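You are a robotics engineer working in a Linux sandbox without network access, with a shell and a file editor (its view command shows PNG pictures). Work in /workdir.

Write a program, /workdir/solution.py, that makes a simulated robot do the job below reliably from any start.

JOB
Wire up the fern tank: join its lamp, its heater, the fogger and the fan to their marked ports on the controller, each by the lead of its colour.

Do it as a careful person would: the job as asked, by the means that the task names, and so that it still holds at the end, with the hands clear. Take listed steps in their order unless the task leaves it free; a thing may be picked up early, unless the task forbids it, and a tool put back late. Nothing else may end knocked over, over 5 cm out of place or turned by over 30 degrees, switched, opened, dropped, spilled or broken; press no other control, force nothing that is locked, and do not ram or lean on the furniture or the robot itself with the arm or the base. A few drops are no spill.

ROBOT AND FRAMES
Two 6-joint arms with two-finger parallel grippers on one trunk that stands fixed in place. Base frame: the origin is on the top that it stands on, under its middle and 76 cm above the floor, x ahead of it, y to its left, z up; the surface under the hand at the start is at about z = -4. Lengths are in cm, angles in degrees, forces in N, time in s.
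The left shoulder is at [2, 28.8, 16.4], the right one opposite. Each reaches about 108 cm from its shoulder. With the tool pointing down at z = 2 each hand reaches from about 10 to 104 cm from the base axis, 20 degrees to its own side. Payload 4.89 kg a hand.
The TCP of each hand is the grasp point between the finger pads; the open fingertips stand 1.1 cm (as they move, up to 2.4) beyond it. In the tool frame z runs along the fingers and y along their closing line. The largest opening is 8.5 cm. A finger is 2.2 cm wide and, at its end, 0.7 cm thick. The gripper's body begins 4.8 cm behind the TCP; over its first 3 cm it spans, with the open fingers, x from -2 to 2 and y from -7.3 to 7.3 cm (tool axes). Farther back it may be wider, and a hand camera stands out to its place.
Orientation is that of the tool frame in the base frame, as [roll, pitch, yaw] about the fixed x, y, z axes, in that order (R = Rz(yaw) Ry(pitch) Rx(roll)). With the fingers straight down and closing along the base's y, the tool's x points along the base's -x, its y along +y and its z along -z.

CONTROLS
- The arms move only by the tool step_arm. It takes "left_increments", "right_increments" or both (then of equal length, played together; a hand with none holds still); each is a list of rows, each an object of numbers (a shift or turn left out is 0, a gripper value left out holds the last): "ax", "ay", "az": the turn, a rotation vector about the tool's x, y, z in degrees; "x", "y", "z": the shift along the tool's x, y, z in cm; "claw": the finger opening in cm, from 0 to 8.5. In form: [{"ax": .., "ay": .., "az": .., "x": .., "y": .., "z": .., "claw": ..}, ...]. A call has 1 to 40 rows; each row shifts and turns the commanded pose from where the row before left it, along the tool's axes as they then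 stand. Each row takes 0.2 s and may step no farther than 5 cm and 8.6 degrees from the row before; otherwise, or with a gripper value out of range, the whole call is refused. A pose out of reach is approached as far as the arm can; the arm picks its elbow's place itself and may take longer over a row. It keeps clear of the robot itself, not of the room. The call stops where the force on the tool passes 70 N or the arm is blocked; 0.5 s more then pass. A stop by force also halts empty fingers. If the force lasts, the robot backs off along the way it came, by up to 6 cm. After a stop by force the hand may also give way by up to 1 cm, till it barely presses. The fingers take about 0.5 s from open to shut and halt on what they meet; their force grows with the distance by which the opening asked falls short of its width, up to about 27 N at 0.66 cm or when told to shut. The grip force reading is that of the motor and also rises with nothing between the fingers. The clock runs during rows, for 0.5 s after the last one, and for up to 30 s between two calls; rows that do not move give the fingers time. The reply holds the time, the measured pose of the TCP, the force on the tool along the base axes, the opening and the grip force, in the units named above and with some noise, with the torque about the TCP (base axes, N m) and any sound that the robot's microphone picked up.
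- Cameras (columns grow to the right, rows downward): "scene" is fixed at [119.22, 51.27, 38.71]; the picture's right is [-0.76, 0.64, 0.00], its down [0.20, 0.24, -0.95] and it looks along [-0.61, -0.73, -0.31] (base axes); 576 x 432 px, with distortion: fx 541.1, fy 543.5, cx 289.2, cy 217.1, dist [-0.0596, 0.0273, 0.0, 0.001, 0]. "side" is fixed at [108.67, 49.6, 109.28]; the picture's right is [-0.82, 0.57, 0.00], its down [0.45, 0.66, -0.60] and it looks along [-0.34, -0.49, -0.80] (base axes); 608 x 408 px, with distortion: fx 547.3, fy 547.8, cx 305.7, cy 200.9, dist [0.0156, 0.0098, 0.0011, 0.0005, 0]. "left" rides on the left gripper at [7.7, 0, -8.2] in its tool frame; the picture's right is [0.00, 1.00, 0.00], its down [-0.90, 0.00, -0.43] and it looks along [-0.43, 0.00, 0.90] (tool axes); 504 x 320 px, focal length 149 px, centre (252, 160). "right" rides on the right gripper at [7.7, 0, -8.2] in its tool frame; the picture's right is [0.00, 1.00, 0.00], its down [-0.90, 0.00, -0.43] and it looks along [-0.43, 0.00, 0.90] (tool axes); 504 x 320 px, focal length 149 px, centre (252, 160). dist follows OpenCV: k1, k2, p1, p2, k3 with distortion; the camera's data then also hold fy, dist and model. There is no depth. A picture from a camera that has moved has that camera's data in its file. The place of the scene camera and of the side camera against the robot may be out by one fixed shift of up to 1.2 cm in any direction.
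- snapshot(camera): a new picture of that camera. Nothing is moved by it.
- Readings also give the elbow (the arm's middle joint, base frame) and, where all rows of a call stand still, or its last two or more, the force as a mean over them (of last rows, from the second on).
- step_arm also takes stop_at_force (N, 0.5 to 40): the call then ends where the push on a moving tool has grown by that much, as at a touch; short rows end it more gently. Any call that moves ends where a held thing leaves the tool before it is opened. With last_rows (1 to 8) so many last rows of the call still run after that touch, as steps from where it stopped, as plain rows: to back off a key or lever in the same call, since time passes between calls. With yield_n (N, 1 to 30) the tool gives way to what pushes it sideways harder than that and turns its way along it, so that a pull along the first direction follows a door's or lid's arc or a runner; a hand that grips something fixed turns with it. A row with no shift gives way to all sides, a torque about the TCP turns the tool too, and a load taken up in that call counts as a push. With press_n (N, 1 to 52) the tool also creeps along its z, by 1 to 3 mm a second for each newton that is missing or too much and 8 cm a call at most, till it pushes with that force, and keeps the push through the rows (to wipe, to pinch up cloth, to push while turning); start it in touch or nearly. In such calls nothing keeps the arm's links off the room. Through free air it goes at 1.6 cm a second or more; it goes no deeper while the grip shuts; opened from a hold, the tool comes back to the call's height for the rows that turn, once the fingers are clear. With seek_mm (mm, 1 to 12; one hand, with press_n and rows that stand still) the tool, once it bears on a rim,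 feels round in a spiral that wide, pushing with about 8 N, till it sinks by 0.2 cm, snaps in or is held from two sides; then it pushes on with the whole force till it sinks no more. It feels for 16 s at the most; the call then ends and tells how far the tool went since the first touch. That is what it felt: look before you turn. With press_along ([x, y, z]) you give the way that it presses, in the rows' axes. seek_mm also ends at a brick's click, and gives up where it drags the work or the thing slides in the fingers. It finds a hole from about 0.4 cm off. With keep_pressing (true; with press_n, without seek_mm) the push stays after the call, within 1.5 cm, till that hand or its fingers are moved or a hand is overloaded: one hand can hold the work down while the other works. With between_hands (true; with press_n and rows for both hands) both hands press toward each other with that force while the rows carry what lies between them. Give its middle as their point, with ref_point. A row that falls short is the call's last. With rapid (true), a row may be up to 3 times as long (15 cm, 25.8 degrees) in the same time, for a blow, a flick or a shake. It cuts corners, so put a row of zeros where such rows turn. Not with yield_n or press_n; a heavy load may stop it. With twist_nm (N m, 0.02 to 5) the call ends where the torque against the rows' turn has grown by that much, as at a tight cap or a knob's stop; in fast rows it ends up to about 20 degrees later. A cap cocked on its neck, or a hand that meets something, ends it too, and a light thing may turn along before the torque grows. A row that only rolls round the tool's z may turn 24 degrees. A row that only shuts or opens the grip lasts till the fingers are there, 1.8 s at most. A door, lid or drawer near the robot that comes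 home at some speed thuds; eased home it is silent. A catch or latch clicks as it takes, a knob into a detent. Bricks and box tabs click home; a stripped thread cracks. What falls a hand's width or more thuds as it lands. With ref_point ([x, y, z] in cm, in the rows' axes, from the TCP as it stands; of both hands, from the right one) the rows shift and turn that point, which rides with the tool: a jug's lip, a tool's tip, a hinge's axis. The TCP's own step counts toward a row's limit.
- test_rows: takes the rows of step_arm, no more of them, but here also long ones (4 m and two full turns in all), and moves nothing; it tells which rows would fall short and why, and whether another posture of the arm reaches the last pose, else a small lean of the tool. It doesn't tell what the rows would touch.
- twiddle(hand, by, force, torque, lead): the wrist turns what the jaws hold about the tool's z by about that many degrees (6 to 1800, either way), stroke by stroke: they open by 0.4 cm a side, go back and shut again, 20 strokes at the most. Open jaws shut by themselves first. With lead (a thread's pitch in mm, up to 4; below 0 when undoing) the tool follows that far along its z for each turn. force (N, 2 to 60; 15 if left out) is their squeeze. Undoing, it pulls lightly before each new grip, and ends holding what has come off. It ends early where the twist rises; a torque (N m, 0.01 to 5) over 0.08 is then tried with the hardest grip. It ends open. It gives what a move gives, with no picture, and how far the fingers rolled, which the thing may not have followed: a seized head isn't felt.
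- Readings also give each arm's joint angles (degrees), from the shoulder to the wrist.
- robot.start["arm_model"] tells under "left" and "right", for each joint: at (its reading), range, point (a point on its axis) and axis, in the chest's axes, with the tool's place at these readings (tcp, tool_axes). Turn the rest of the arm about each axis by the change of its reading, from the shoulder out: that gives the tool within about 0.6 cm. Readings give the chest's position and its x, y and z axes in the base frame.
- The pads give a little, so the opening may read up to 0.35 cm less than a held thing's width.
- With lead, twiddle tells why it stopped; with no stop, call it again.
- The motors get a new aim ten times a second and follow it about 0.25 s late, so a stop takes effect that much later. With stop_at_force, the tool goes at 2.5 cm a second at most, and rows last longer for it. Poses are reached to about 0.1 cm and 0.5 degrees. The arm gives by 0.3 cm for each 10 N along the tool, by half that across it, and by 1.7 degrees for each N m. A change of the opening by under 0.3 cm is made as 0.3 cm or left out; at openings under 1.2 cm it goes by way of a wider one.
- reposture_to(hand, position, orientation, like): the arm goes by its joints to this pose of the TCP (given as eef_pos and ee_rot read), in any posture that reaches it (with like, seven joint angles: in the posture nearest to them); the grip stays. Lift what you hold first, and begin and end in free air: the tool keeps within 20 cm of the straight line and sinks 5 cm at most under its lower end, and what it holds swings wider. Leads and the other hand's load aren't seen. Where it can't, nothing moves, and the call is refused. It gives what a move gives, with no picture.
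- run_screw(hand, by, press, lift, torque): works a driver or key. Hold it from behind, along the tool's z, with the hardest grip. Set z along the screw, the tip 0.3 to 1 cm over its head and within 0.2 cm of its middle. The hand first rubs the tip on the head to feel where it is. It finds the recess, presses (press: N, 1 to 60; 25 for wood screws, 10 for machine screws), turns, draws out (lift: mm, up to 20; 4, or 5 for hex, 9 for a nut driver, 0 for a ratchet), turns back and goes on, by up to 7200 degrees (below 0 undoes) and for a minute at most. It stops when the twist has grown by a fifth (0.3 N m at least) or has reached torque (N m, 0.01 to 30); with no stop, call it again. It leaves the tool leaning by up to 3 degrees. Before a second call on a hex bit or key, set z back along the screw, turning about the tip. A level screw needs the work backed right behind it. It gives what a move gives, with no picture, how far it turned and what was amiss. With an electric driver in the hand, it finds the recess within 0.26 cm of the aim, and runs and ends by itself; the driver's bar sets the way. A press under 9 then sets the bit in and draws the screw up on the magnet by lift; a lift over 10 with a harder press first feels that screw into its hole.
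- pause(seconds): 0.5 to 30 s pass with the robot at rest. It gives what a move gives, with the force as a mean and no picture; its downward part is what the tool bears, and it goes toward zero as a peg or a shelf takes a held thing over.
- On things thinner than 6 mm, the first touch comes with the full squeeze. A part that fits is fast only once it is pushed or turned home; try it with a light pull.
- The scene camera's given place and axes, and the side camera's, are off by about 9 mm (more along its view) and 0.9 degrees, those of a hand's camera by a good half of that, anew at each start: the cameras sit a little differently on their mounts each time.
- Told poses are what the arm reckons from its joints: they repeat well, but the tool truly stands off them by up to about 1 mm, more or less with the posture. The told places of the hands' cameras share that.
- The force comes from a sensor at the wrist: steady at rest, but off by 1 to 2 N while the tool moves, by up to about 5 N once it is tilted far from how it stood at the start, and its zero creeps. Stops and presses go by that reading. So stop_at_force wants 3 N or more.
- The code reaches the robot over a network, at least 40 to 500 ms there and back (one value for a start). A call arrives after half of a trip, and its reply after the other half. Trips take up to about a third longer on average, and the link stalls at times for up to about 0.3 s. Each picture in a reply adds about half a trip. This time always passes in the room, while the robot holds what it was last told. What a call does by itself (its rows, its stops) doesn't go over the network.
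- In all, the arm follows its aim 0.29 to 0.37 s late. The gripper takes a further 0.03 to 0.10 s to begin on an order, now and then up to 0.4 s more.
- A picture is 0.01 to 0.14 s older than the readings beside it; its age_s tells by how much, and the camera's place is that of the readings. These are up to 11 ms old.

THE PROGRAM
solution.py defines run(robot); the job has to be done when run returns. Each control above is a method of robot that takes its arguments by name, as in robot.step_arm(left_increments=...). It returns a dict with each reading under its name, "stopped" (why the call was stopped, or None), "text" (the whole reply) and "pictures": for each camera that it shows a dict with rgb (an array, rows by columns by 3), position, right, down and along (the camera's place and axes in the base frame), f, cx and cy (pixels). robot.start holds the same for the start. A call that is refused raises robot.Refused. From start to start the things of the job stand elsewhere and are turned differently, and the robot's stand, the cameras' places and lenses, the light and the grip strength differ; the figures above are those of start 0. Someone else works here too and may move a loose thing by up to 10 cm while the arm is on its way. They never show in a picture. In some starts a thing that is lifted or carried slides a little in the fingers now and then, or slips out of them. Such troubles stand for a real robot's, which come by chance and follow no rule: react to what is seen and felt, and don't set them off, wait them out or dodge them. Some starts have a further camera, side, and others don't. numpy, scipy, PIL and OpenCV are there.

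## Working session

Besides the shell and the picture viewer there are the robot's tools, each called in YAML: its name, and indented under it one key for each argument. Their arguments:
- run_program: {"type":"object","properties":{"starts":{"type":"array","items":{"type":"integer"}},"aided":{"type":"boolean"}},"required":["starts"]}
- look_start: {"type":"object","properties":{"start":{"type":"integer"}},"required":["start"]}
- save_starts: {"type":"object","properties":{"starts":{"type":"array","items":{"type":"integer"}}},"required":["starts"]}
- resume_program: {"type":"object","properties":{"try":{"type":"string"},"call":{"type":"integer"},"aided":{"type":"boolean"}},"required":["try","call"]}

Start 0 reads:
t: 0.0
left_eef_pos: [54.45, 13.42, 30.14]
left_ee_rot: [180.0, 0.0, 180.0]
left_contact_force: [0.0, 0.0, 0.0]
left_torque: [0.0, 0.0, 0.0]
left_width: 8.52
left_finger_force: 0.1
left_joint angles: [16.7, 7.6, 0.0, 88.5, 96.1, 90.0, 16.7]
left_elbow: [11.2, 39.7, 58.5]
right_eef_pos: [49.87, -16.93, 16.75]
right_ee_rot: [-180.0, 0.0, -179.9]
right_contact_force: [0.0, 0.0, 0.0]
right_torque: [0.0, 0.0, 0.0]
right_width: 8.52
right_finger_force: 0.2
right_joint angles: [14.4, 5.1, 0.0, 111.8, 116.9, 90.0, 14.3]
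right_elbow: [9.47, -40.41, 58.71]
chest position: [-0.0, 0.0, 16.41]
chest axes: [[1.0, 0.0, 0.0], [0.0, 1.0, 0.0], [0.0, 0.0, 1.0]]
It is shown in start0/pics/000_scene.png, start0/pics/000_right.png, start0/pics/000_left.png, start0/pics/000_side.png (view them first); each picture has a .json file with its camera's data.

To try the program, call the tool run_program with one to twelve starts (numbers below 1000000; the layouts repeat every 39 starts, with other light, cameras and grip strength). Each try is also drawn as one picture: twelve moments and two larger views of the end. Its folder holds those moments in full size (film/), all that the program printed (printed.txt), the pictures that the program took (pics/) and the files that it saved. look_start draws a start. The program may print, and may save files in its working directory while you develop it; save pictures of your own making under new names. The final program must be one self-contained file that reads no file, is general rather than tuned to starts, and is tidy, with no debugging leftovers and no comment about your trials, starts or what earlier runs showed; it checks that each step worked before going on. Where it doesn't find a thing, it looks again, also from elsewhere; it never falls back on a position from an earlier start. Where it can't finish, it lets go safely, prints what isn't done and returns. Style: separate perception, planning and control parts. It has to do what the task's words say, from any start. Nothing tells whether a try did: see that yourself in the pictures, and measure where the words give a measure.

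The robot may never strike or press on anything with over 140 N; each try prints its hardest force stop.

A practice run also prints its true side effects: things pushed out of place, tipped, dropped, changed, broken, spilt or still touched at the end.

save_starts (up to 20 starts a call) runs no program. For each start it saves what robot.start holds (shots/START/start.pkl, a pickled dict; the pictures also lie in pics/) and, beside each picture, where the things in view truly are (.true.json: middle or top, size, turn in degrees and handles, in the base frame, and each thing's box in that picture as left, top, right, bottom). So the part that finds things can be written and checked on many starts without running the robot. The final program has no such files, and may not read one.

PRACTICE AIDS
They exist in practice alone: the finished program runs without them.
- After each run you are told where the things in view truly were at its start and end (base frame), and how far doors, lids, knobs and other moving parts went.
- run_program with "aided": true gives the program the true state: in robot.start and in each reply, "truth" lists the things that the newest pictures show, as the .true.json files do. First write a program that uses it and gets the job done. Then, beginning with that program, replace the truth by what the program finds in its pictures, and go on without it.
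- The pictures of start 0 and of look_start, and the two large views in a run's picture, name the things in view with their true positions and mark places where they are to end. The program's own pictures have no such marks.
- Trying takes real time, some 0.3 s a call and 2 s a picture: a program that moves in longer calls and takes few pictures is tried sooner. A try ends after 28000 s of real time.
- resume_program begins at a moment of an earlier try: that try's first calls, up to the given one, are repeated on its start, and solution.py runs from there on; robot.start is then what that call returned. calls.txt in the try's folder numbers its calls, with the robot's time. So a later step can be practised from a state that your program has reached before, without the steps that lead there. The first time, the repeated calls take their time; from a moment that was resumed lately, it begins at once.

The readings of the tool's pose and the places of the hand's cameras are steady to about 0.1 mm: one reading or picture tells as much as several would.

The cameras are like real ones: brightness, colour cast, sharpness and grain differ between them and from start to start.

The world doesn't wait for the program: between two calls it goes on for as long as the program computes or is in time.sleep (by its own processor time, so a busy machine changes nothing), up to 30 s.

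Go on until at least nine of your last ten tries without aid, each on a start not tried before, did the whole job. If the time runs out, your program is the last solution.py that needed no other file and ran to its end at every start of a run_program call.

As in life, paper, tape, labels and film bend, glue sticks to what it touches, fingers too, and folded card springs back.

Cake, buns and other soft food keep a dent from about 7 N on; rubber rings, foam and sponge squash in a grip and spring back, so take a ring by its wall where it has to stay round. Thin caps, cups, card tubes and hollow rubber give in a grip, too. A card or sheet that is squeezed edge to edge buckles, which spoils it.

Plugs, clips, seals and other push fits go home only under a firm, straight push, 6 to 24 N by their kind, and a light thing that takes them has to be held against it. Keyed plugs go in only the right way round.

```bash
cd /workdir; ls -laR . | head -50; cat start0/pics/*.json | head -150; nproc; free -g; python3 -c "import numpy, scipy, cv2, PIL; print(numpy.__version__, scipy.__version__, cv2.__version__, PIL.__version__)"; pip list 2>/dev/null
```

```text
.:
total 16
drwxr-xr-x  4 agent agent 4096 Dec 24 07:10 .
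drwxr-xr-x 22 root  root  4096 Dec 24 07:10 ..
drwxr-xr-x  2 agent agent 4096 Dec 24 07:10 pics
drwxr-xr-x  3 agent agent 4096 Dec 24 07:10 start0

./pics:
total 8
drwxr-xr-x 2 agent agent 4096 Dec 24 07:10 .
drwxr-xr-x 4 agent agent 4096 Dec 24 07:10 ..

./start0:
total 12
drwxr-xr-x 3 agent agent 4096 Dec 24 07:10 .
drwxr-xr-x 4 agent agent 4096 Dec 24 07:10 ..
drwxr-xr-x 2 agent agent 4096 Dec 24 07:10 pics

./start0/pics:
total 1292
drwxr-xr-x 2 agent agent   4096 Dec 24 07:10 .
drwxr-xr-x 3 agent agent   4096 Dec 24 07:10 ..
-rw-r--r-- 1 agent agent    194 Jan  1  1970 000_left.json
-rw-r--r-- 1 agent agent 278416 Jan  1  1970 000_left.png
-rw-r--r-- 1 agent agent    193 Jan  1  1970 000_right.json
-rw-r--r-- 1 agent agent 256867 Jan  1  1970 000_right.png
-rw-r--r-- 1 agent agent    266 Jan  1  1970 000_scene.json
-rw-r--r-- 1 agent agent 379198 Jan  1  1970 000_scene.png
-rw-r--r-- 1 agent agent    271 Jan  1  1970 000_side.json
-rw-r--r-- 1 agent agent 378356 Jan  1  1970 000_side.png
{"position": [46.75, 13.51, 38.31], "right": [0.0012, 1.0, -0.0022], "down": [0.9026, -0.0001, 0.4303], "along": [0.4303, -0.0025, -0.9026], "f": 148.7, "cx": 252.0, "cy": 160.0, "age_s": 0.047}{"position": [42.17, -17.0, 25.0], "right": [-0.0007, 1.0, -0.0022], "down": [0.9031, 0.0016, 0.4294], "along": [0.4294, -0.0016, -0.9031], "f": 148.7, "cx": 252.0, "cy": 160.0, "age_s": 0.018}{"position": [119.22, 51.27, 38.71], "right": [-0.7649, 0.6442, 0.0], "down": [0.2022, 0.24, -0.9495], "along": [-0.6116, -0.7262, -0.3138], "f": 541.1, "cx": 289.2, "cy": 217.1, "fy": 543.5, "dist": [-0.0596, 0.0273, 0.0, 0.001, 0], "model": "radial", "age_s": 0.1}{"position": [108.67, 49.6, 109.28], "right": [-0.8236, 0.5672, 0.0], "down": [0.4549, 0.6605, -0.5974], "along": [-0.3388, -0.492, -0.802],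 "f": 547.3, "cx": 305.7, "cy": 200.9, "fy": 547.8, "dist": [0.0156, 0.0098, 0.0011, 0.0005, 0], "model": "radial", "age_s": 0.088}2
               total        used        free      shared  buff/cache   available
Mem:               3           0           3           0           0           3
Swap:              0           0           0
2.3.5 1.16.1 4.12.0 12.3.0
```

View /workdir/start0/pics/000_scene.png

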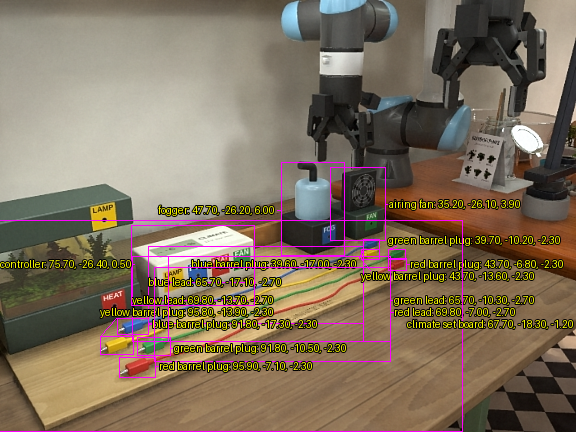

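View /workdir/start0/pics/000_side.png

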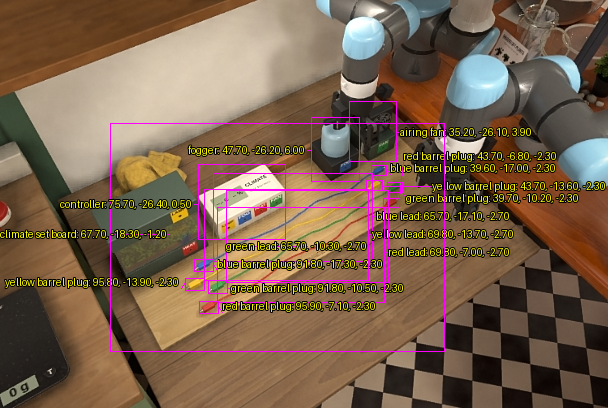

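View /workdir/start0/pics/000_left.png

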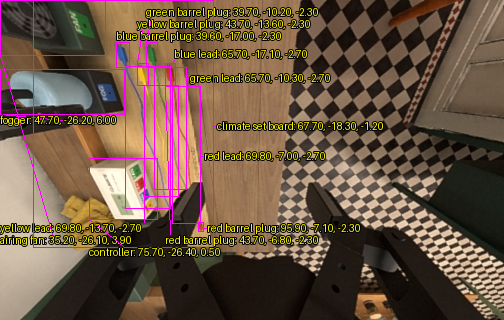

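View /workdir/start0/pics/000_right.png

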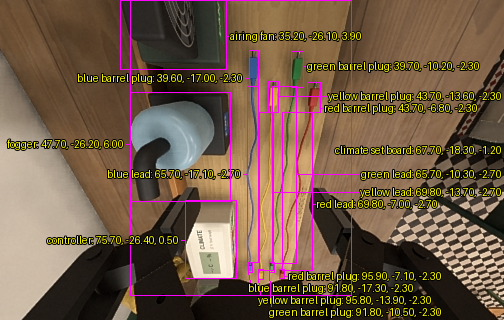

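save_starts:
  starts: [0,1,2,3,4,5,6,7,8,9,10,11,12,13,14,15,16,17,18,19]

```text
shots/0: start.pkl, pics/000_scene.true.json, pics/000_right.true.json, pics/000_left.true.json, pics/000_side.true.json
shots/1: start.pkl, pics/000_scene.true.json, pics/000_right.true.json, pics/000_left.true.json, pics/000_side.true.json
shots/2: start.pkl, pics/000_scene.true.json, pics/000_right.true.json, pics/000_left.true.json, pics/000_side.true.json
shots/3: start.pkl, pics/000_scene.true.json, pics/000_right.true.json, pics/000_left.true.json, pics/000_side.true.json
shots/4: start.pkl, pics/000_scene.true.json, pics/000_right.true.json, pics/000_left.true.json, pics/000_side.true.json
shots/5: start.pkl, pics/000_scene.true.json, pics/000_right.true.json, pics/000_left.true.json, pics/000_side.true.json
shots/6: start.pkl, pics/000_scene.true.json, pics/000_right.true.json, pics/000_left.true.json, pics/000_side.true.json
shots/7: start.pkl, pics/000_scene.true.json, pics/000_right.true.json, pics/000_left.true.json, pics/000_side.true.json
start 8: the simulator could not run this start; take another
shots/9: start.pkl, pics/000_scene.true.json, pics/000_right.true.json, pics/000_left.true.json, pics/000_side.true.json
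shots/10: start.pkl, pics/000_scene.true.json, pics/000_right.true.json, pics/000_left.true.json, pics/000_side.true.json
shots/11: start.pkl, pics/000_scene.true.json, pics/000_right.true.json, pics/000_left.true.json, pics/000_side.true.json
shots/12: start.pkl, pics/000_scene.true.json, pics/000_right.true.json, pics/000_left.true.json, pics/000_side.true.json
shots/13: start.pkl, pics/000_scene.true.json, pics/000_right.true.json, pics/000_left.true.json, pics/000_side.true.json
shots/14: start.pkl, pics/000_scene.true.json, pics/000_right.true.json, pics/000_left.true.json, pics/000_side.true.json
shots/15: start.pkl, pics/000_scene.true.json, pics/000_right.true.json, pics/000_left.true.json, pics/000_side.true.json
shots/16: start.pkl, pics/000_scene.true.json, pics/000_right.true.json, pics/000_left.true.json, pics/000_side.true.json
shots/17: start.pkl, pics/000_scene.true.json, pics/000_right.true.json, pics/000_left.true.json, pics/000_side.true.json
shots/18: start.pkl, pics/000_scene.true.json, pics/000_right.true.json, pics/000_left.true.json, pics/000_side.true.json
shots/19: start.pkl, pics/000_scene.true.json, pics/000_right.true.json, pics/000_left.true.json, pics/000_side.true.json
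```

save_starts:
  starts: [20,21,22,23,24,25,26,27,28,29,30,31,32,33,34,35,36,37,38,47]

```text
start 20: the simulator could not run this start; take another
shots/21: start.pkl, pics/000_scene.true.json, pics/000_right.true.json, pics/000_left.true.json, pics/000_side.true.json
shots/22: start.pkl, pics/000_scene.true.json, pics/000_right.true.json, pics/000_left.true.json, pics/000_side.true.json
shots/23: start.pkl, pics/000_scene.true.json, pics/000_right.true.json, pics/000_left.true.json, pics/000_side.true.json
shots/24: start.pkl, pics/000_scene.true.json, pics/000_right.true.json, pics/000_left.true.json, pics/000_side.true.json
shots/25: start.pkl, pics/000_scene.true.json, pics/000_right.true.json, pics/000_left.true.json, pics/000_side.true.json
shots/26: start.pkl, pics/000_scene.true.json, pics/000_right.true.json, pics/000_left.true.json, pics/000_side.true.json
shots/27: start.pkl, pics/000_scene.true.json, pics/000_right.true.json, pics/000_left.true.json, pics/000_side.true.json
shots/28: start.pkl, pics/000_scene.true.json, pics/000_right.true.json, pics/000_left.true.json, pics/000_side.true.json
shots/29: start.pkl, pics/000_scene.true.json, pics/000_right.true.json, pics/000_left.true.json, pics/000_side.true.json
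shots/30: start.pkl, pics/000_scene.true.json, pics/000_right.true.json, pics/000_left.true.json, pics/000_side.true.json
shots/31: start.pkl, pics/000_scene.true.json, pics/000_right.true.json, pics/000_left.true.json, pics/000_side.true.json
shots/32: start.pkl, pics/000_scene.true.json, pics/000_right.true.json, pics/000_left.true.json, pics/000_side.true.json
shots/33: start.pkl, pics/000_scene.true.json, pics/000_right.true.json, pics/000_left.true.json, pics/000_side.true.json
shots/34: start.pkl, pics/000_scene.true.json, pics/000_right.true.json, pics/000_left.true.json, pics/000_side.true.json
shots/35: start.pkl, pics/000_scene.true.json, pics/000_right.true.json, pics/000_left.true.json, pics/000_side.true.json
shots/36: start.pkl, pics/000_scene.true.json, pics/000_right.true.json, pics/000_left.true.json, pics/000_side.true.json
shots/37: start.pkl, pics/000_scene.true.json, pics/000_right.true.json, pics/000_left.true.json, pics/000_side.true.json
shots/38: start.pkl, pics/000_scene.true.json, pics/000_right.true.json, pics/000_left.true.json, pics/000_side.true.json
shots/47: start.pkl, pics/000_scene.true.json, pics/000_right.true.json, pics/000_left.true.json, pics/000_side.true.json
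```

```bash
cd /workdir; ls shots/0 shots/0/pics; cat shots/0/pics/000_scene.true.json; python3 -c "
import pickle
s=pickle.load(open('shots/0/start.pkl','rb'))
for k,v in s.items():
    if k=='pictures':
        for c,p in v.items(): print(c,{a:(b if a!='rgb' else b.shape) for a,b in p.items()})
    else: print(k,':',v)
"
```

```text
shots/0:
pics
start.pkl

shots/0/pics:
000_left.json
000_left.png
000_left.true.json
000_right.json
000_right.png
000_right.true.json
000_scene.json
000_scene.png
000_scene.true.json
000_side.json
000_side.png
000_side.true.json
{"time_s": 0.0, "things": [{"name": "blue lead", "centre": [65.7, -17.1, -2.7], "corners": [[41.8, -17.0, -2.3], [41.8, -17.0, -2.3], [89.6, -17.3, -2.3], [89.6, -17.3, -2.3]], "top_z": -2.3, "box": [148, 246, 363, 323]}, {"name": "blue barrel plug", "centre": [91.8, -17.3, -2.3], "size": [1.3, 1.3, 4.8], "yaw": 80.0, "tilt": 90, "foot_top_z": [-3.0, -1.7], "box": [117, 318, 148, 334]}, {"name": "blue barrel plug", "centre": [39.6, -17.0, -2.3], "size": [1.3, 1.3, 4.8], "yaw": -79.0, "tilt": 90, "foot_top_z": [-3.0, -1.7], "box": [363, 239, 379, 249]}, {"name": "yellow lead", "centre": [69.8, -13.7, -2.7], "corners": [[45.8, -13.6, -2.3], [45.8, -13.6, -2.3], [93.6, -13.9, -2.3], [93.6, -13.9, -2.3]], "top_z": -2.3, "box": [132, 256, 363, 341]}, {"name": "yellow barrel plug", "centre": [95.8, -13.9, -2.3], "size": [1.3, 1.3, 4.8], "yaw": 83.0, "tilt": 90, "foot_top_z": [-3.0, -1.7], "box": [100, 336, 133, 354]}, {"name": "yellow barrel plug", "centre": [43.7, -13.6, -2.3], "size": [1.3, 1.3, 4.8], "yaw": -79.0, "tilt": 90, "foot_top_z": [-3.0, -1.7], "box": [361, 249, 379, 259]}, {"name": "green lead", "centre": [65.7, -10.3, -2.7], "corners": [[41.9, -10.2, -2.3], [41.9, -10.2, -2.3], [89.7, -10.5, -2.3], [89.7,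 -10.5, -2.3]], "top_z": -2.3, "box": [168, 256, 390, 341]}, {"name": "green barrel plug", "centre": [91.8, -10.5, -2.3], "size": [1.3, 1.3, 4.8], "yaw": 87.0, "tilt": 90, "foot_top_z": [-3.0, -1.7], "box": [137, 337, 170, 355]}, {"name": "green barrel plug", "centre": [39.7, -10.2, -2.3], "size": [1.3, 1.3, 4.8], "yaw": -81.0, "tilt": 90, "foot_top_z": [-3.0, -1.7], "box": [388, 249, 405, 259]}, {"name": "red lead", "centre": [69.8, -7.0, -2.7], "corners": [[45.9, -6.8, -2.3], [45.9, -6.8, -2.3], [93.7, -7.1, -2.3], [93.7, -7.1, -2.3]], "top_z": -2.3, "box": [154, 267, 390, 361]}, {"name": "red barrel plug", "centre": [95.9, -7.1, -2.3], "size": [1.3, 1.3, 4.8], "yaw": 86.0, "tilt": 90, "foot_top_z": [-3.0, -1.7], "box": [119, 357, 155, 377]}, {"name": "red barrel plug", "centre": [43.7, -6.8, -2.3], "size": [1.3, 1.3, 4.8], "yaw": -76.0, "tilt": 90, "foot_top_z": [-3.0, -1.7], "box": [388, 258, 406, 270]}, {"name": "fogger", "centre": [47.7, -26.2, 6.0], "size": [9.0, 10.0, 18.0], "yaw": 180.0, "tilt": 0, "foot_top_z": [-3.0, 15.0], "box": [281, 162, 344, 255]}, {"name": "airing fan", "centre": [35.2, -26.1, 3.9], "size": [9.0, 10.0, 13.8], "yaw": 180.0, "tilt": 0, "foot_top_z": [-3.0, 10.8], "box": [330, 167, 385, 240]}, {"name": "climate set board", "centre": [67.7, -18.3, -1.2], "size": [82.0, 29.0, 5.5], "yaw": 180.0, "tilt": 0, "foot_top_z": [-4.0, 1.5], "box": [-3, 220, 462, 431]}, {"name": "controller", "centre": [75.7, -26.4, 0.5], "size": [19.0, 10.0, 7.0], "yaw": 180.0, "tilt": 0, "foot_top_z": [-3.0, 4.0], "box": [131, 225, 254, 305]}]}stopped : None
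text : t: 0.0
left_eef_pos: [54.45, 13.42, 30.14]
left_ee_rot: [180.0, 0.0, 180.0]
left_contact_force: [0.0, 0.0, 0.0]
left_torque: [0.0, 0.0, 0.0]
left_width: 8.52
left_finger_force: 0.1
left_joint angles: [16.7, 7.6, 0.0, 88.5, 96.1, 90.0, 16.7]
left_elbow: [11.2, 39.7, 58.5]
right_eef_pos: [49.87, -16.93, 16.75]
right_ee_rot: [-180.0, 0.0, -179.9]
right_contact_force: [0.0, 0.0, 0.0]
right_torque: [0.0, 0.0, 0.0]
right_width: 8.52
right_finger_force: 0.2
right_joint angles: [14.4, 5.1, 0.0, 111.8, 116.9, 90.0, 14.3]
right_elbow: [9.47, -40.41, 58.71]
chest position: [-0.0, 0.0, 16.41]
chest axes: [[1.0, 0.0, 0.0], [0.0, 1.0, 0.0], [0.0, 0.0, 1.0]]
t : 0.0
left_eef_pos : [54.45, 13.42, 30.14]
left_ee_rot : [180.0, 0.0, 180.0]
left_contact_force : [0.0, 0.0, 0.0]
left_torque : [0.0, 0.0, 0.0]
left_width : 8.52
left_finger_force : 0.1
left_joint angles : [16.7, 7.6, 0.0, 88.5, 96.1, 90.0, 16.7]
left_elbow : [11.2, 39.7, 58.5]
right_eef_pos : [49.87, -16.93, 16.75]
right_ee_rot : [-180.0, 0.0, -179.9]
right_contact_force : [0.0, 0.0, 0.0]
right_torque : [0.0, 0.0, 0.0]
right_width : 8.52
right_finger_force : 0.2
right_joint angles : [14.4, 5.1, 0.0, 111.8, 116.9, 90.0, 14.3]
right_elbow : [9.47, -40.41, 58.71]
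chest position : [-0.0, 0.0, 16.41]
chest axes : [[1.0, 0.0, 0.0], [0.0, 1.0, 0.0], [0.0, 0.0, 1.0]]
scene {'position': array([119.22,  51.27,  38.71]), 'right': array([-0.7649,  0.6442,  0.    ]), 'down': array([ 0.2022,  0.24  , -0.9495]), 'along': array([-0.6116, -0.7262, -0.3138]), 'f': 541.1, 'cx': 289.2, 'cy': 217.1, 'fy': 543.5, 'dist': array([-0.0596,  0.0273,  0.    ,  0.001 ,  0.    ]), 'model': 'radial', 'age_s': 0.1, 'rgb': (432, 576, 3)}
right {'position': array([ 42.17, -17.  ,  25.  ]), 'right': array([-7.0e-04,  1.0e+00, -2.2e-03]), 'down': array([0.9031, 0.0016, 0.4294]), 'along': array([ 0.4294, -0.0016, -0.9031]), 'f': 148.7, 'cx': 252.0, 'cy': 160.0, 'age_s': 0.018, 'rgb': (320, 504, 3)}
left {'position': array([46.75, 13.51, 38.31]), 'right': array([ 0.0012,  1.    , -0.0022]), 'down': array([ 9.026e-01, -1.000e-04,  4.303e-01]), 'along': array([ 0.4303, -0.0025, -0.9026]), 'f': 148.7, 'cx': 252.0, 'cy': 160.0, 'age_s': 0.047, 'rgb': (320, 504, 3)}
side {'position': array([108.67,  49.6 , 109.28]), 'right': array([-0.8236,  0.5672,  0.    ]), 'down': array([ 0.4549,  0.6605, -0.5974]), 'along': array([-0.3388, -0.492 , -0.802 ]), 'f': 547.3, 'cx': 305.7, 'cy': 200.9, 'fy': 547.8, 'dist': array([0.0156, 0.0098, 0.0011, 0.0005, 0.    ]), 'model': 'radial', 'age_s': 0.088, 'rgb': (408, 608, 3)}
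arm_model : {'left': {'at': [16.74, 7.64, 0.0, 88.47, 96.15, 89.98, 16.71], 'range': [[-170.0, 170.0], [-95.0, 112.0], [0.0, 0.0], [2.0, 164.0], [-66.0, 273.0], [-170.0, 170.0], [-175.0, 175.0]], 'point': [[6.0, 42.0, 0.0], [2.03, 28.78, 0.0], [2.03, 28.78, 0.0], [11.21, 39.7, 42.13], [48.54, 28.47, 37.95], [44.88, 16.31, 37.95], [54.46, 13.43, 27.95]], 'axis': [[0.0, 0.0, -1.0], [0.288, 0.9576, 0.0], [0.0, 0.0, 0.0], [0.288, 0.9576, 0.0], [-0.288, -0.9576, 0.0], [0.9576, -0.288, 0.0005], [-0.0004, 0.0005, 1.0]], 'slides': [False, False, False, False, False, False, False], 'tcp': [54.46, 13.42, 13.75], 'tool_axes': [[-1.0, 0.0004, -0.0004], [0.0004, 1.0, -0.0005], [0.0004, -0.0005, -1.0]]}, 'right': {'at': [14.36, 5.11, 0.0, 111.83, 116.9, 90.02, 14.29], 'range': [[-170.0, 170.0], [-95.0, 112.0], [0.0, 0.0], [2.0, 164.0], [-66.0, 273.0], [-170.0, 170.0], [-175.0, 175.0]], 'point': [[6.0, -42.0, 0.0], [2.58, -28.63, 0.0], [2.58, -28.63, 0.0], [9.5, -40.38, 42.33], [43.35, -31.71, 24.57], [40.2, -19.41, 24.57], [49.88, -16.93, 14.57]], 'axis': [[0.0, 0.0, 1.0], [-0.2481, 0.9687, 0.0], [0.0, 0.0, 0.0], [-0.2481, 0.9687, 0.0], [0.2481, -0.9687, 0.0], [-0.9687, -0.2481, 0.0008], [-0.0007, -0.0005, -1.0]], 'slides': [False, False, False, False, False, False, False], 'tcp': [49.87, -16.94, 0.36], 'tool_axes': [[-1.0, -0.0013, 0.0007], [-0.0013, 1.0, -0.0005], [-0.0007, -0.0005, -1.0]]}}
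```

```bash
cd /workdir; mkdir -p dev; cat > dev/summ.py <<'E'
import pickle,json,glob,os
import numpy as np
for s in sorted(int(x) for x in os.listdir('shots')):
    if not os.path.exists(f'shots/{s}/start.pkl'): continue
    st=pickle.load(open(f'shots/{s}/start.pkl','rb'))
    T={}
    for f in glob.glob(f'shots/{s}/pics/*.true.json'):
        for t in json.load(open(f))['things']:
            T[(t['name'],tuple(t['centre']))]=t
    cams=[c for c in ('scene','side','left','right') if c in st or c in st.get('pictures',{})]
    print('==',s,cams,'L',st['left_eef_pos'],st['left_ee_rot'],'R',st['right_eef_pos'],st['right_ee_rot'])
    for k,t in sorted(T.items()):
        if 'plug' in k[0] or 'lead' in k[0]: continue
        print('   ',t['name'],t['centre'],t.get('size'),t.get('yaw'),t.get('foot_top_z'))
E
python3 dev/summ.py
```

```text
== 0 ['scene', 'side', 'left', 'right'] L [54.45, 13.42, 30.14] [180.0, 0.0, 180.0] R [49.87, -16.93, 16.75] [-180.0, 0.0, -179.9]
    airing fan [35.2, -26.1, 3.9] [9.0, 10.0, 13.8] 180.0 [-3.0, 10.8]
    climate set board [67.7, -18.3, -1.2] [82.0, 29.0, 5.5] 180.0 [-4.0, 1.5]
    controller [75.7, -26.4, 0.5] [19.0, 10.0, 7.0] 180.0 [-3.0, 4.0]
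    fogger [47.7, -26.2, 6.0] [9.0, 10.0, 18.0] 180.0 [-3.0, 15.0]
== 1 ['scene', 'side', 'left', 'right'] L [54.22, 14.42, 29.48] [-180.0, 0.0, -179.9] R [36.36, -30.52, 21.5] [180.0, 0.0, -180.0]
    airing fan [36.6, -26.5, 3.9] [9.0, 10.0, 13.8] 178.0 [-3.0, 10.8]
    climate set board [69.4, -19.5, -1.2] [82.0, 29.0, 5.5] 178.0 [-4.0, 1.5]
    fogger [49.1, -26.9, 6.0] [9.0, 10.0, 18.0] 178.0 [-3.0, 15.0]
== 2 ['scene', 'side', 'left', 'right'] L [54.42, 13.69, 30.38] [-180.0, 0.0, -180.0] R [51.19, -28.29, 16.62] [-179.9, -0.4, 179.9]
    airing fan [36.3, -27.2, 3.9] [9.0, 10.0, 13.8] -179.0 [-3.0, 10.8]
    climate set board [68.7, -18.7, -1.2] [82.0, 29.0, 5.5] -179.0 [-4.0, 1.5]
    controller [76.8, -26.6, 0.5] [19.0, 10.0, 7.0] -179.0 [-3.0, 4.0]
    fogger [49.0, -26.6, 6.0] [9.0, 10.0, 18.0] 178.0 [-3.0, 15.0]
== 3 ['scene', 'side', 'left', 'right'] L [55.94, 3.88, 25.17] [-180.0, 0.0, 180.0] R [36.4, -39.27, 16.77] [179.9, -0.1, 180.0]
    airing fan [30.5, -27.4, 3.9] [9.0, 10.0, 13.8] -179.0 [-3.0, 10.8]
    climate set board [62.9, -18.9, -1.2] [82.0, 29.0, 5.5] -179.0 [-4.0, 1.5]
    controller [71.0, -26.7, 0.5] [19.0, 10.0, 7.0] -179.0 [-3.0, 4.0]
    fogger [43.0, -27.2, 6.0] [9.0, 10.0, 18.0] -179.0 [-3.0, 15.0]
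== 4 ['scene', 'side', 'left', 'right'] L [55.25, 9.61, 28.93] [180.0, -0.1, 180.0] R [51.16, -28.35, 16.55] [-179.8, -0.4, 180.0]
    airing fan [35.3, -26.6, 3.9] [9.0, 10.0, 13.8] 180.0 [-3.0, 10.8]
    climate set board [67.8, -18.8, -1.2] [82.0, 29.0, 5.5] 180.0 [-4.0, 1.5]
    controller [75.8, -26.8, 0.5] [19.0, 10.0, 7.0] 180.0 [-3.0, 4.0]
    fogger [48.0, -26.1, 6.0] [9.0, 10.0, 18.0] 177.0 [-3.0, 15.0]
== 5 ['scene', 'side', 'left', 'right'] L [55.76, 6.41, 33.12] [180.0, 0.0, -180.0] R [51.28, -28.22, 16.81] [180.0, 0.0, 180.0]
    airing fan [35.6, -24.1, 3.9] [9.0, 10.0, 13.8] 178.0 [-3.0, 10.8]
    climate set board [68.4, -17.3, -1.2] [82.0, 29.0, 5.5] 178.0 [-4.0, 1.5]
    controller [76.1, -25.6, 0.5] [19.0, 10.0, 7.0] 178.0 [-3.0, 4.0]
    fogger [48.1, -24.6, 6.0] [9.0, 10.0, 18.0] 178.0 [-3.0, 15.0]
== 6 ['scene', 'side', 'left', 'right'] L [55.93, 4.58, 32.68] [180.0, 0.0, -180.0] R [35.87, -31.12, 21.49] [-180.0, 0.0, -179.9]
    airing fan [36.4, -26.7, 3.9] [9.0, 10.0, 13.8] 179.0 [-3.0, 10.8]
    climate set board [69.0, -19.1, -1.2] [82.0, 29.0, 5.5] 179.0 [-4.0, 1.5]
    fogger [48.9, -26.9, 6.0] [9.0, 10.0, 18.0] 179.0 [-3.0, 15.0]
== 7 ['scene', 'side', 'left', 'right'] L [54.44, 13.44, 27.04] [180.0, 0.0, -180.0] R [51.23, -28.29, 16.68] [-179.9, -0.3, 180.0]
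    airing fan [36.5, -27.3, 3.9] [9.0, 10.0, 13.8] -179.0 [-3.0, 10.8]
    climate set board [68.9, -18.9, -1.2] [82.0, 29.0, 5.5] -179.0 [-4.0, 1.5]
    controller [77.0, -26.8, 0.5] [19.0, 10.0, 7.0] -179.0 [-3.0, 4.0]
    fogger [49.2, -26.7, 6.0] [9.0, 10.0, 18.0] 178.0 [-3.0, 15.0]
== 9 ['scene', 'side', 'left', 'right'] L [55.91, 4.67, 25.93] [-180.0, -0.1, -179.9] R [51.13, -28.32, 16.54] [-179.8, -0.5, 179.9]
    airing fan [36.4, -26.4, 3.9] [9.0, 10.0, 13.8] -180.0 [-3.0, 10.8]
    climate set board [68.9, -18.1, -1.2] [82.0, 29.0, 5.5] -180.0 [-4.0, 1.5]
    controller [76.9, -26.0, 0.5] [19.0, 10.0, 7.0] -180.0 [-3.0, 4.0]
    fogger [49.1, -25.6, 6.0] [9.0, 10.0, 18.0] 178.0 [-3.0, 15.0]
== 10 ['scene', 'side', 'left', 'right'] L [47.29, 4.06, 29.98] [-180.0, 0.0, 180.0] R [51.16, -28.27, 16.57] [-179.9, -0.4, 180.0]
    airing fan [35.1, -24.8, 3.9] [9.0, 10.0, 13.8] 177.0 [-3.0, 10.8]
    climate set board [67.9, -18.2, -1.2] [82.0, 29.0, 5.5] 177.0 [-4.0, 1.5]
    controller [75.5, -26.6, 0.5] [19.0, 10.0, 7.0] 177.0 [-3.0, 4.0]
    fogger [48.0, -24.9, 6.0] [9.0, 10.0, 18.0] 173.0 [-3.0, 15.0]
== 11 ['scene', 'side', 'left', 'right'] L [64.18, 8.54, 24.99] [-180.0, 0.0, 180.0] R [30.29, -24.31, 21.51] [180.0, 0.0, -180.0]
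    airing fan [35.5, -24.7, 3.9] [9.0, 10.0, 13.8] 177.0 [-3.0, 10.8]
    climate set board [68.3, -18.3, -1.2] [82.0, 29.0, 5.5] 177.0 [-4.0, 1.5]
    controller [75.9, -26.7, 0.5] [19.0, 10.0, 7.0] 177.0 [-3.0, 4.0]
    fogger [48.0, -25.3, 6.0] [9.0, 10.0, 18.0] 177.0 [-3.0, 15.0]
== 12 ['scene', 'side', 'left', 'right'] L [56.1, -0.47, 31.77] [-179.9, 0.0, -180.0] R [40.46, -38.9, 21.53] [180.0, 0.1, 180.0]
    airing fan [30.9, -32.7, 3.9] [9.0, 10.0, 13.8] -179.0 [-3.0, 10.8]
    climate set board [63.2, -23.9, -1.2] [82.0, 29.0, 5.5] -179.0 [-4.0, 1.5]
    controller [71.4, -31.7, 0.5] [19.0, 10.0, 7.0] -179.0 [-3.0, 4.0]
    fogger [43.4, -32.4, 6.0] [9.0, 10.0, 18.0] -179.0 [-3.0, 15.0]
== 13 ['scene', 'side', 'left', 'right'] L [55.36, 8.81, 29.65] [180.0, -0.3, -179.8] R [37.88, -28.6, 21.49] [-180.0, 0.0, -179.9]
    airing fan [30.3, -30.0, 3.9] [9.0, 10.0, 13.8] 179.0 [-3.0, 10.8]
    climate set board [62.9, -22.6, -1.2] [82.0, 29.0, 5.5] 179.0 [-4.0, 1.5]
    controller [70.8, -30.7, 0.5] [19.0, 10.0, 7.0] 179.0 [-3.0, 4.0]
    fogger [42.8, -30.2, 6.0] [9.0, 10.0, 18.0] 179.0 [-3.0, 15.0]
== 14 ['scene', 'side', 'left', 'right'] L [62.48, 7.49, 25.66] [-180.0, 0.0, -180.0] R [51.12, -28.34, 16.54] [-179.8, -0.5, 179.9]
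    airing fan [36.9, -25.9, 3.9] [9.0, 10.0, 13.8] 179.0 [-3.0, 10.8]
    climate set board [69.5, -18.4, -1.2] [82.0, 29.0, 5.5] 179.0 [-4.0, 1.5]
    controller [77.4, -26.5, 0.5] [19.0, 10.0, 7.0] 179.0 [-3.0, 4.0]
    fogger [49.5, -25.7, 6.0] [9.0, 10.0, 18.0] 178.0 [-3.0, 15.0]
== 15 ['scene', 'side', 'left', 'right'] L [54.89, 11.53, 28.84] [-180.0, 0.0, 180.0] R [36.45, -30.48, 21.53] [-180.0, 0.1, 180.0]
    airing fan [30.5, -24.7, 3.9] [9.0, 10.0, 13.8] 177.0 [-3.0, 10.8]
    climate set board [63.3, -18.3, -1.2] [82.0, 29.0, 5.5] 177.0 [-4.0, 1.5]
    controller [70.9, -26.7, 0.5] [19.0, 10.0, 7.0] 177.0 [-3.0, 4.0]
    fogger [43.0, -25.3, 6.0] [9.0, 10.0, 18.0] 177.0 [-3.0, 15.0]
== 16 ['scene', 'side', 'left', 'right'] L [54.4, 13.74, 28.95] [-180.0, 0.0, -179.9] R [30.45, -24.2, 21.43] [-179.9, 0.0, -179.9]
    airing fan [36.5, -27.0, 3.9] [9.0, 10.0, 13.8] 179.0 [-3.0, 10.8]
    fogger [49.0, -27.2, 6.0] [9.0, 10.0, 18.0] 179.0 [-3.0, 15.0]
    plant guide card [-12.1, -23.3, 6.8] [10.5, 6.5, 13.6] 82.0 [0.0, 13.6]
== 17 ['scene', 'side', 'left', 'right'] L [55.87, 4.99, 29.51] [-180.0, 0.0, 179.9] R [51.16, -28.32, 16.58] [-179.8, -0.4, 179.9]
    airing fan [36.1, -25.7, 3.9] [9.0, 10.0, 13.8] 178.0 [-3.0, 10.8]
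    climate set board [68.9, -18.9, -1.2] [82.0, 29.0, 5.5] 178.0 [-4.0, 1.5]
    controller [76.6, -27.2, 0.5] [19.0, 10.0, 7.0] 178.0 [-3.0, 4.0]
    fogger [48.9, -25.4, 6.0] [9.0, 10.0, 18.0] 174.0 [-3.0, 15.0]
== 18 ['scene', 'side', 'left', 'right'] L [54.63, 12.7, 28.68] [180.0, 0.0, -180.0] R [51.28, -28.23, 16.76] [-180.0, -0.1, -180.0]
    airing fan [36.5, -28.2, 3.9] [9.0, 10.0, 13.8] -179.0 [-3.0, 10.8]
    climate set board [68.9, -19.6, -1.2] [82.0, 29.0, 5.5] -179.0 [-4.0, 1.5]
    controller [77.0, -27.4, 0.5] [19.0, 10.0, 7.0] -179.0 [-3.0, 4.0]
    fogger [49.2, -27.8, 6.0] [9.0, 10.0, 18.0] 180.0 [-3.0, 15.0]
== 19 ['scene', 'side', 'left', 'right'] L [60.54, 15.83, 26.53] [180.0, 0.0, 180.0] R [36.4, -39.3, 16.82] [180.0, 0.0, -180.0]
    airing fan [32.7, -25.2, 3.9] [9.0, 10.0, 13.8] 178.0 [-3.0, 10.8]
    climate set board [65.4, -18.1, -1.2] [82.0, 29.0, 5.5] 178.0 [-4.0, 1.5]
    controller [73.1, -26.3, 0.5] [19.0, 10.0, 7.0] 178.0 [-3.0, 4.0]
    fogger [45.1, -25.5, 6.0] [9.0, 10.0, 18.0] 178.0 [-3.0, 15.0]
== 21 ['scene', 'side', 'left', 'right'] L [55.29, 9.71, 30.88] [-180.0, -0.1, -179.9] R [51.17, -28.3, 16.52] [-179.8, -0.5, 179.9]
    airing fan [36.0, -26.1, 3.9] [9.0, 10.0, 13.8] 179.0 [-3.0, 10.8]
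    climate set board [68.6, -18.6, -1.2] [82.0, 29.0, 5.5] 179.0 [-4.0, 1.5]
    controller [76.5, -26.7, 0.5] [19.0, 10.0, 7.0] 179.0 [-3.0, 4.0]
    fogger [48.7, -25.6, 6.0] [9.0, 10.0, 18.0] 176.0 [-3.0, 15.0]
== 22 ['scene', 'side', 'left', 'right'] L [63.61, 8.92, 24.98] [-180.0, 0.0, -180.0] R [51.28, -28.2, 16.77] [-180.0, -0.1, 180.0]
    airing fan [35.8, -24.9, 3.9] [9.0, 10.0, 13.8] 177.0 [-3.0, 10.8]
    climate set board [68.7, -18.7, -1.2] [82.0, 29.0, 5.5] 177.0 [-4.0, 1.5]
    controller [76.2, -27.1, 0.5] [19.0, 10.0, 7.0] 177.0 [-3.0, 4.0]
    fogger [48.3, -24.6, 6.0] [9.0, 10.0, 18.0] 177.0 [-3.0, 15.0]
== 23 ['scene', 'side', 'left', 'right'] L [55.57, 7.54, 33.58] [180.0, 0.1, -180.0] R [51.29, -28.2, 16.8] [180.0, -0.1, 180.0]
    airing fan [36.7, -24.4, 3.9] [9.0, 10.0, 13.8] 177.0 [-3.0, 10.8]
    climate set board [69.6, -17.9, -1.2] [82.0, 29.0, 5.5] 177.0 [-4.0, 1.5]
    controller [77.2, -26.3, 0.5] [19.0, 10.0, 7.0] 177.0 [-3.0, 4.0]
    fogger [49.4, -24.9, 6.0] [9.0, 10.0, 18.0] 176.0 [-3.0, 15.0]
== 24 ['scene', 'side', 'left', 'right'] L [55.29, 9.69, 30.75] [-180.0, 0.0, -180.0] R [51.28, -28.21, 16.75] [-180.0, -0.1, 180.0]
    airing fan [35.4, -25.5, 3.9] [9.0, 10.0, 13.8] 179.0 [-3.0, 10.8]
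    climate set board [68.0, -18.0, -1.2] [82.0, 29.0, 5.5] 179.0 [-4.0, 1.5]
    controller [75.9, -26.1, 0.5] [19.0, 10.0, 7.0] 179.0 [-3.0, 4.0]
    fogger [47.8, -24.8, 6.0] [9.0, 10.0, 18.0] 180.0 [-3.0, 15.0]
== 25 ['scene', 'side', 'left', 'right'] L [55.5, 8.13, 31.59] [-180.0, 0.0, 180.0] R [51.22, -28.22, 16.83] [180.0, 0.0, -180.0]
    airing fan [36.9, -24.2, 3.9] [9.0, 10.0, 13.8] 176.0 [-3.0, 10.8]
    climate set board [69.8, -18.2, -1.2] [82.0, 29.0, 5.5] 176.0 [-4.0, 1.5]
    controller [77.3, -26.7, 0.5] [19.0, 10.0, 7.0] 176.0 [-3.0, 4.0]
    fogger [49.5, -24.9, 6.0] [9.0, 10.0, 18.0] 175.0 [-3.0, 15.0]
== 26 ['scene', 'side', 'left', 'right'] L [64.1, 9.44, 25.35] [-180.0, 0.1, 179.9] R [28.57, -26.35, 23.61] [180.0, 0.0, -180.0]
    airing fan [30.7, -31.9, 3.9] [9.0, 10.0, 13.8] -180.0 [-3.0, 10.8]
    climate set board [63.2, -23.6, -1.2] [82.0, 29.0, 5.5] -180.0 [-4.0, 1.5]
    fogger [43.2, -31.8, 6.0] [9.0, 10.0, 18.0] -180.0 [-3.0, 15.0]
== 27 ['scene', 'side', 'left', 'right'] L [55.77, 6.39, 33.99] [-180.0, 0.0, -179.9] R [41.55, -37.73, 21.5] [180.0, 0.0, -179.9]
    airing fan [30.4, -25.1, 3.9] [9.0, 10.0, 13.8] 177.0 [-3.0, 10.8]
    climate set board [63.2, -18.6, -1.2] [82.0, 29.0, 5.5] 177.0 [-4.0, 1.5]
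    controller [70.8, -27.0, 0.5] [19.0, 10.0, 7.0] 177.0 [-3.0, 4.0]
    fogger [42.9, -25.7, 6.0] [9.0, 10.0, 18.0] 177.0 [-3.0, 15.0]
== 28 ['scene', 'side', 'left', 'right'] L [64.47, 5.86, 25.04] [-180.0, 0.0, 180.0] R [36.39, -39.3, 16.79] [180.0, 0.0, 180.0]
    airing fan [31.4, -24.4, 3.9] [9.0, 10.0, 13.8] 177.0 [-3.0, 10.8]
    climate set board [64.2, -17.9, -1.2] [82.0, 29.0, 5.5] 177.0 [-4.0, 1.5]
    controller [71.8, -26.3, 0.5] [19.0, 10.0, 7.0] 177.0 [-3.0, 4.0]
    fogger [43.9, -25.0, 6.0] [9.0, 10.0, 18.0] 177.0 [-3.0, 15.0]
== 29 ['scene', 'side', 'left', 'right'] L [55.76, 5.77, 32.1] [-180.0, 0.0, 179.9] R [36.39, -39.27, 16.78] [-180.0, 0.0, -180.0]
    airing fan [32.2, -24.6, 3.9] [9.0, 10.0, 13.8] 178.0 [-3.0, 10.8]
    climate set board [64.9, -17.6, -1.2] [82.0, 29.0, 5.5] 178.0 [-4.0, 1.5]
    controller [72.7, -25.8, 0.5] [19.0, 10.0, 7.0] 178.0 [-3.0, 4.0]
    fogger [44.7, -24.9, 6.0] [9.0, 10.0, 18.0] 178.0 [-3.0, 15.0]
== 30 ['scene', 'side', 'left', 'right'] L [55.13, 10.43, 33.24] [-180.0, 0.0, 180.0] R [51.25, -28.35, 16.68] [-179.8, -0.3, 179.8]
    airing fan [35.0, -27.2, 3.9] [9.0, 10.0, 13.8] -180.0 [-3.0, 10.8]
    climate set board [67.5, -19.2, -1.2] [82.0, 29.0, 5.5] -180.0 [-4.0, 1.5]
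    controller [75.5, -27.2, 0.5] [19.0, 10.0, 7.0] -180.0 [-3.0, 4.0]
    fogger [47.7, -26.9, 6.0] [9.0, 10.0, 18.0] 178.0 [-3.0, 15.0]
== 31 ['scene', 'side', 'left', 'right'] L [63.28, 14.42, 25.42] [180.0, 0.0, -179.9] R [30.52, -24.11, 21.57] [-180.0, 0.1, 180.0]
    airing fan [35.0, -27.2, 3.9] [9.0, 10.0, 13.8] -180.0 [-3.0, 10.8]
    climate set board [67.5, -19.2, -1.2] [82.0, 29.0, 5.5] -180.0 [-4.0, 1.5]
    fogger [47.5, -27.2, 6.0] [9.0, 10.0, 18.0] -180.0 [-3.0, 15.0]
== 32 ['scene', 'side', 'left', 'right'] L [54.33, 14.02, 28.85] [180.0, 0.0, -180.0] R [51.27, -28.3, 16.73] [-179.9, -0.1, 180.0]
    airing fan [35.0, -27.2, 3.9] [9.0, 10.0, 13.8] -180.0 [-3.0, 10.8]
    climate set board [67.5, -19.2, -1.2] [82.0, 29.0, 5.5] -180.0 [-4.0, 1.5]
    controller [75.5, -27.2, 0.5] [19.0, 10.0, 7.0] -180.0 [-3.0, 4.0]
    fogger [47.7, -26.9, 6.0] [9.0, 10.0, 18.0] 178.0 [-3.0, 15.0]
== 33 ['scene', 'side', 'left', 'right'] L [55.59, 7.56, 33.96] [-180.0, 0.0, -180.0] R [51.23, -28.33, 16.65] [-179.8, -0.3, 179.9]
    airing fan [35.0, -27.2, 3.9] [9.0, 10.0, 13.8] -180.0 [-3.0, 10.8]
    climate set board [67.5, -19.2, -1.2] [82.0, 29.0, 5.5] -180.0 [-4.0, 1.5]
    controller [75.5, -27.2, 0.5] [19.0, 10.0, 7.0] -180.0 [-3.0, 4.0]
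    fogger [47.7, -26.9, 6.0] [9.0, 10.0, 18.0] 178.0 [-3.0, 15.0]
== 34 ['scene', 'side', 'left', 'right'] L [55.9, 4.8, 27.08] [180.0, 0.0, 180.0] R [51.25, -28.27, 16.65] [-179.9, -0.2, -179.9]
    airing fan [35.0, -27.2, 3.9] [9.0, 10.0, 13.8] -180.0 [-3.0, 10.8]
    climate set board [67.5, -19.2, -1.2] [82.0, 29.0, 5.5] -180.0 [-4.0, 1.5]
    controller [75.5, -27.2, 0.5] [19.0, 10.0, 7.0] -180.0 [-3.0, 4.0]
    fogger [47.7, -26.8, 6.0] [9.0, 10.0, 18.0] 177.0 [-3.0, 15.0]
== 35 ['scene', 'side', 'left', 'right'] L [55.47, 8.76, 32.19] [180.0, 0.0, 180.0] R [35.72, -31.24, 21.49] [180.0, -0.1, 180.0]
    airing fan [35.0, -27.2, 3.9] [9.0, 10.0, 13.8] -180.0 [-3.0, 10.8]
    climate set board [67.5, -19.2, -1.2] [82.0, 29.0, 5.5] -180.0 [-4.0, 1.5]
    fogger [47.5, -27.2, 6.0] [9.0, 10.0, 18.0] -180.0 [-3.0, 15.0]
== 36 ['scene', 'side', 'left', 'right'] L [55.63, 7.06, 33.22] [-180.0, -0.1, -180.0] R [35.78, -31.25, 21.49] [-180.0, 0.0, 180.0]
    airing fan [35.0, -27.2, 3.9] [9.0, 10.0, 13.8] -180.0 [-3.0, 10.8]
    climate set board [67.5, -19.2, -1.2] [82.0, 29.0, 5.5] -180.0 [-4.0, 1.5]
    fogger [47.5, -27.2, 6.0] [9.0, 10.0, 18.0] -180.0 [-3.0, 15.0]
== 37 ['scene', 'side', 'left', 'right'] L [64.14, 8.94, 27.81] [180.0, 0.0, -180.0] R [51.19, -28.22, 16.71] [-179.9, -0.2, -179.9]
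    airing fan [35.0, -27.2, 3.9] [9.0, 10.0, 13.8] -180.0 [-3.0, 10.8]
    climate set board [67.5, -19.2, -1.2] [82.0, 29.0, 5.5] -180.0 [-4.0, 1.5]
    controller [75.5, -27.2, 0.5] [19.0, 10.0, 7.0] -180.0 [-3.0, 4.0]
    fogger [47.7, -26.9, 6.0] [9.0, 10.0, 18.0] 178.0 [-3.0, 15.0]
== 38 ['scene', 'side', 'left', 'right'] L [64.28, 7.86, 25.21] [-180.0, 0.0, 180.0] R [51.22, -28.26, 16.69] [-179.9, -0.2, 179.9]
    airing fan [35.0, -27.2, 3.9] [9.0, 10.0, 13.8] -180.0 [-3.0, 10.8]
    climate set board [67.5, -19.2, -1.2] [82.0, 29.0, 5.5] -180.0 [-4.0, 1.5]
    controller [75.5, -27.2, 0.5] [19.0, 10.0, 7.0] -180.0 [-3.0, 4.0]
    fogger [47.7, -26.8, 6.0] [9.0, 10.0, 18.0] 178.0 [-3.0, 15.0]
== 47 ['scene', 'side', 'left', 'right'] L [55.31, 9.4, 24.57] [-180.0, 0.1, 180.0] R [36.33, -30.56, 21.51] [180.0, 0.0, -179.9]
    airing fan [35.4, -25.3, 3.9] [9.0, 10.0, 13.8] 177.0 [-3.0, 10.8]
    climate set board [68.3, -18.9, -1.2] [82.0, 29.0, 5.5] 177.0 [-4.0, 1.5]
    controller [75.9, -27.3, 0.5] [19.0, 10.0, 7.0] 177.0 [-3.0, 4.0]
    fogger [47.9, -25.9, 6.0] [9.0, 10.0, 18.0] 177.0 [-3.0, 15.0]
```

```bash
cd /workdir; cat > dev/mont.py <<'E'
import sys,os
from PIL import Image, ImageDraw
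def mont(files,out,cols=3,scale=1.0,labels=None):
    ims=[Image.open(f).convert('RGB') for f in files]
    w=max(i.width for i in ims);h=max(i.height for i in ims)
    w=int(w*scale);h=int(h*scale)
    rows=(len(ims)+cols-1)//cols
    M=Image.new('RGB',(w*cols,h*rows))
    d=ImageDraw.Draw(M)
    for k,i in enumerate(ims):
        M.paste(i.resize((int(i.width*scale),int(i.height*scale)),Image.LANCZOS),((k%cols)*w,(k//cols)*h))
        d.text(((k%cols)*w+3,(k//cols)*h+3),labels[k] if labels else files[k][-30:],fill=(255,255,0))
    M.save(out)
if __name__=='__main__':
    mont(sys.argv[4:],sys.argv[1],int(sys.argv[2]),float(sys.argv[3]))
E
python3 dev/mont.py dev/m1.png 3 1 $(for s in 0 1 2 3 4 5 6 7 9; do echo shots/$s/pics/000_scene.png; done)
```

```text
(no output)
```

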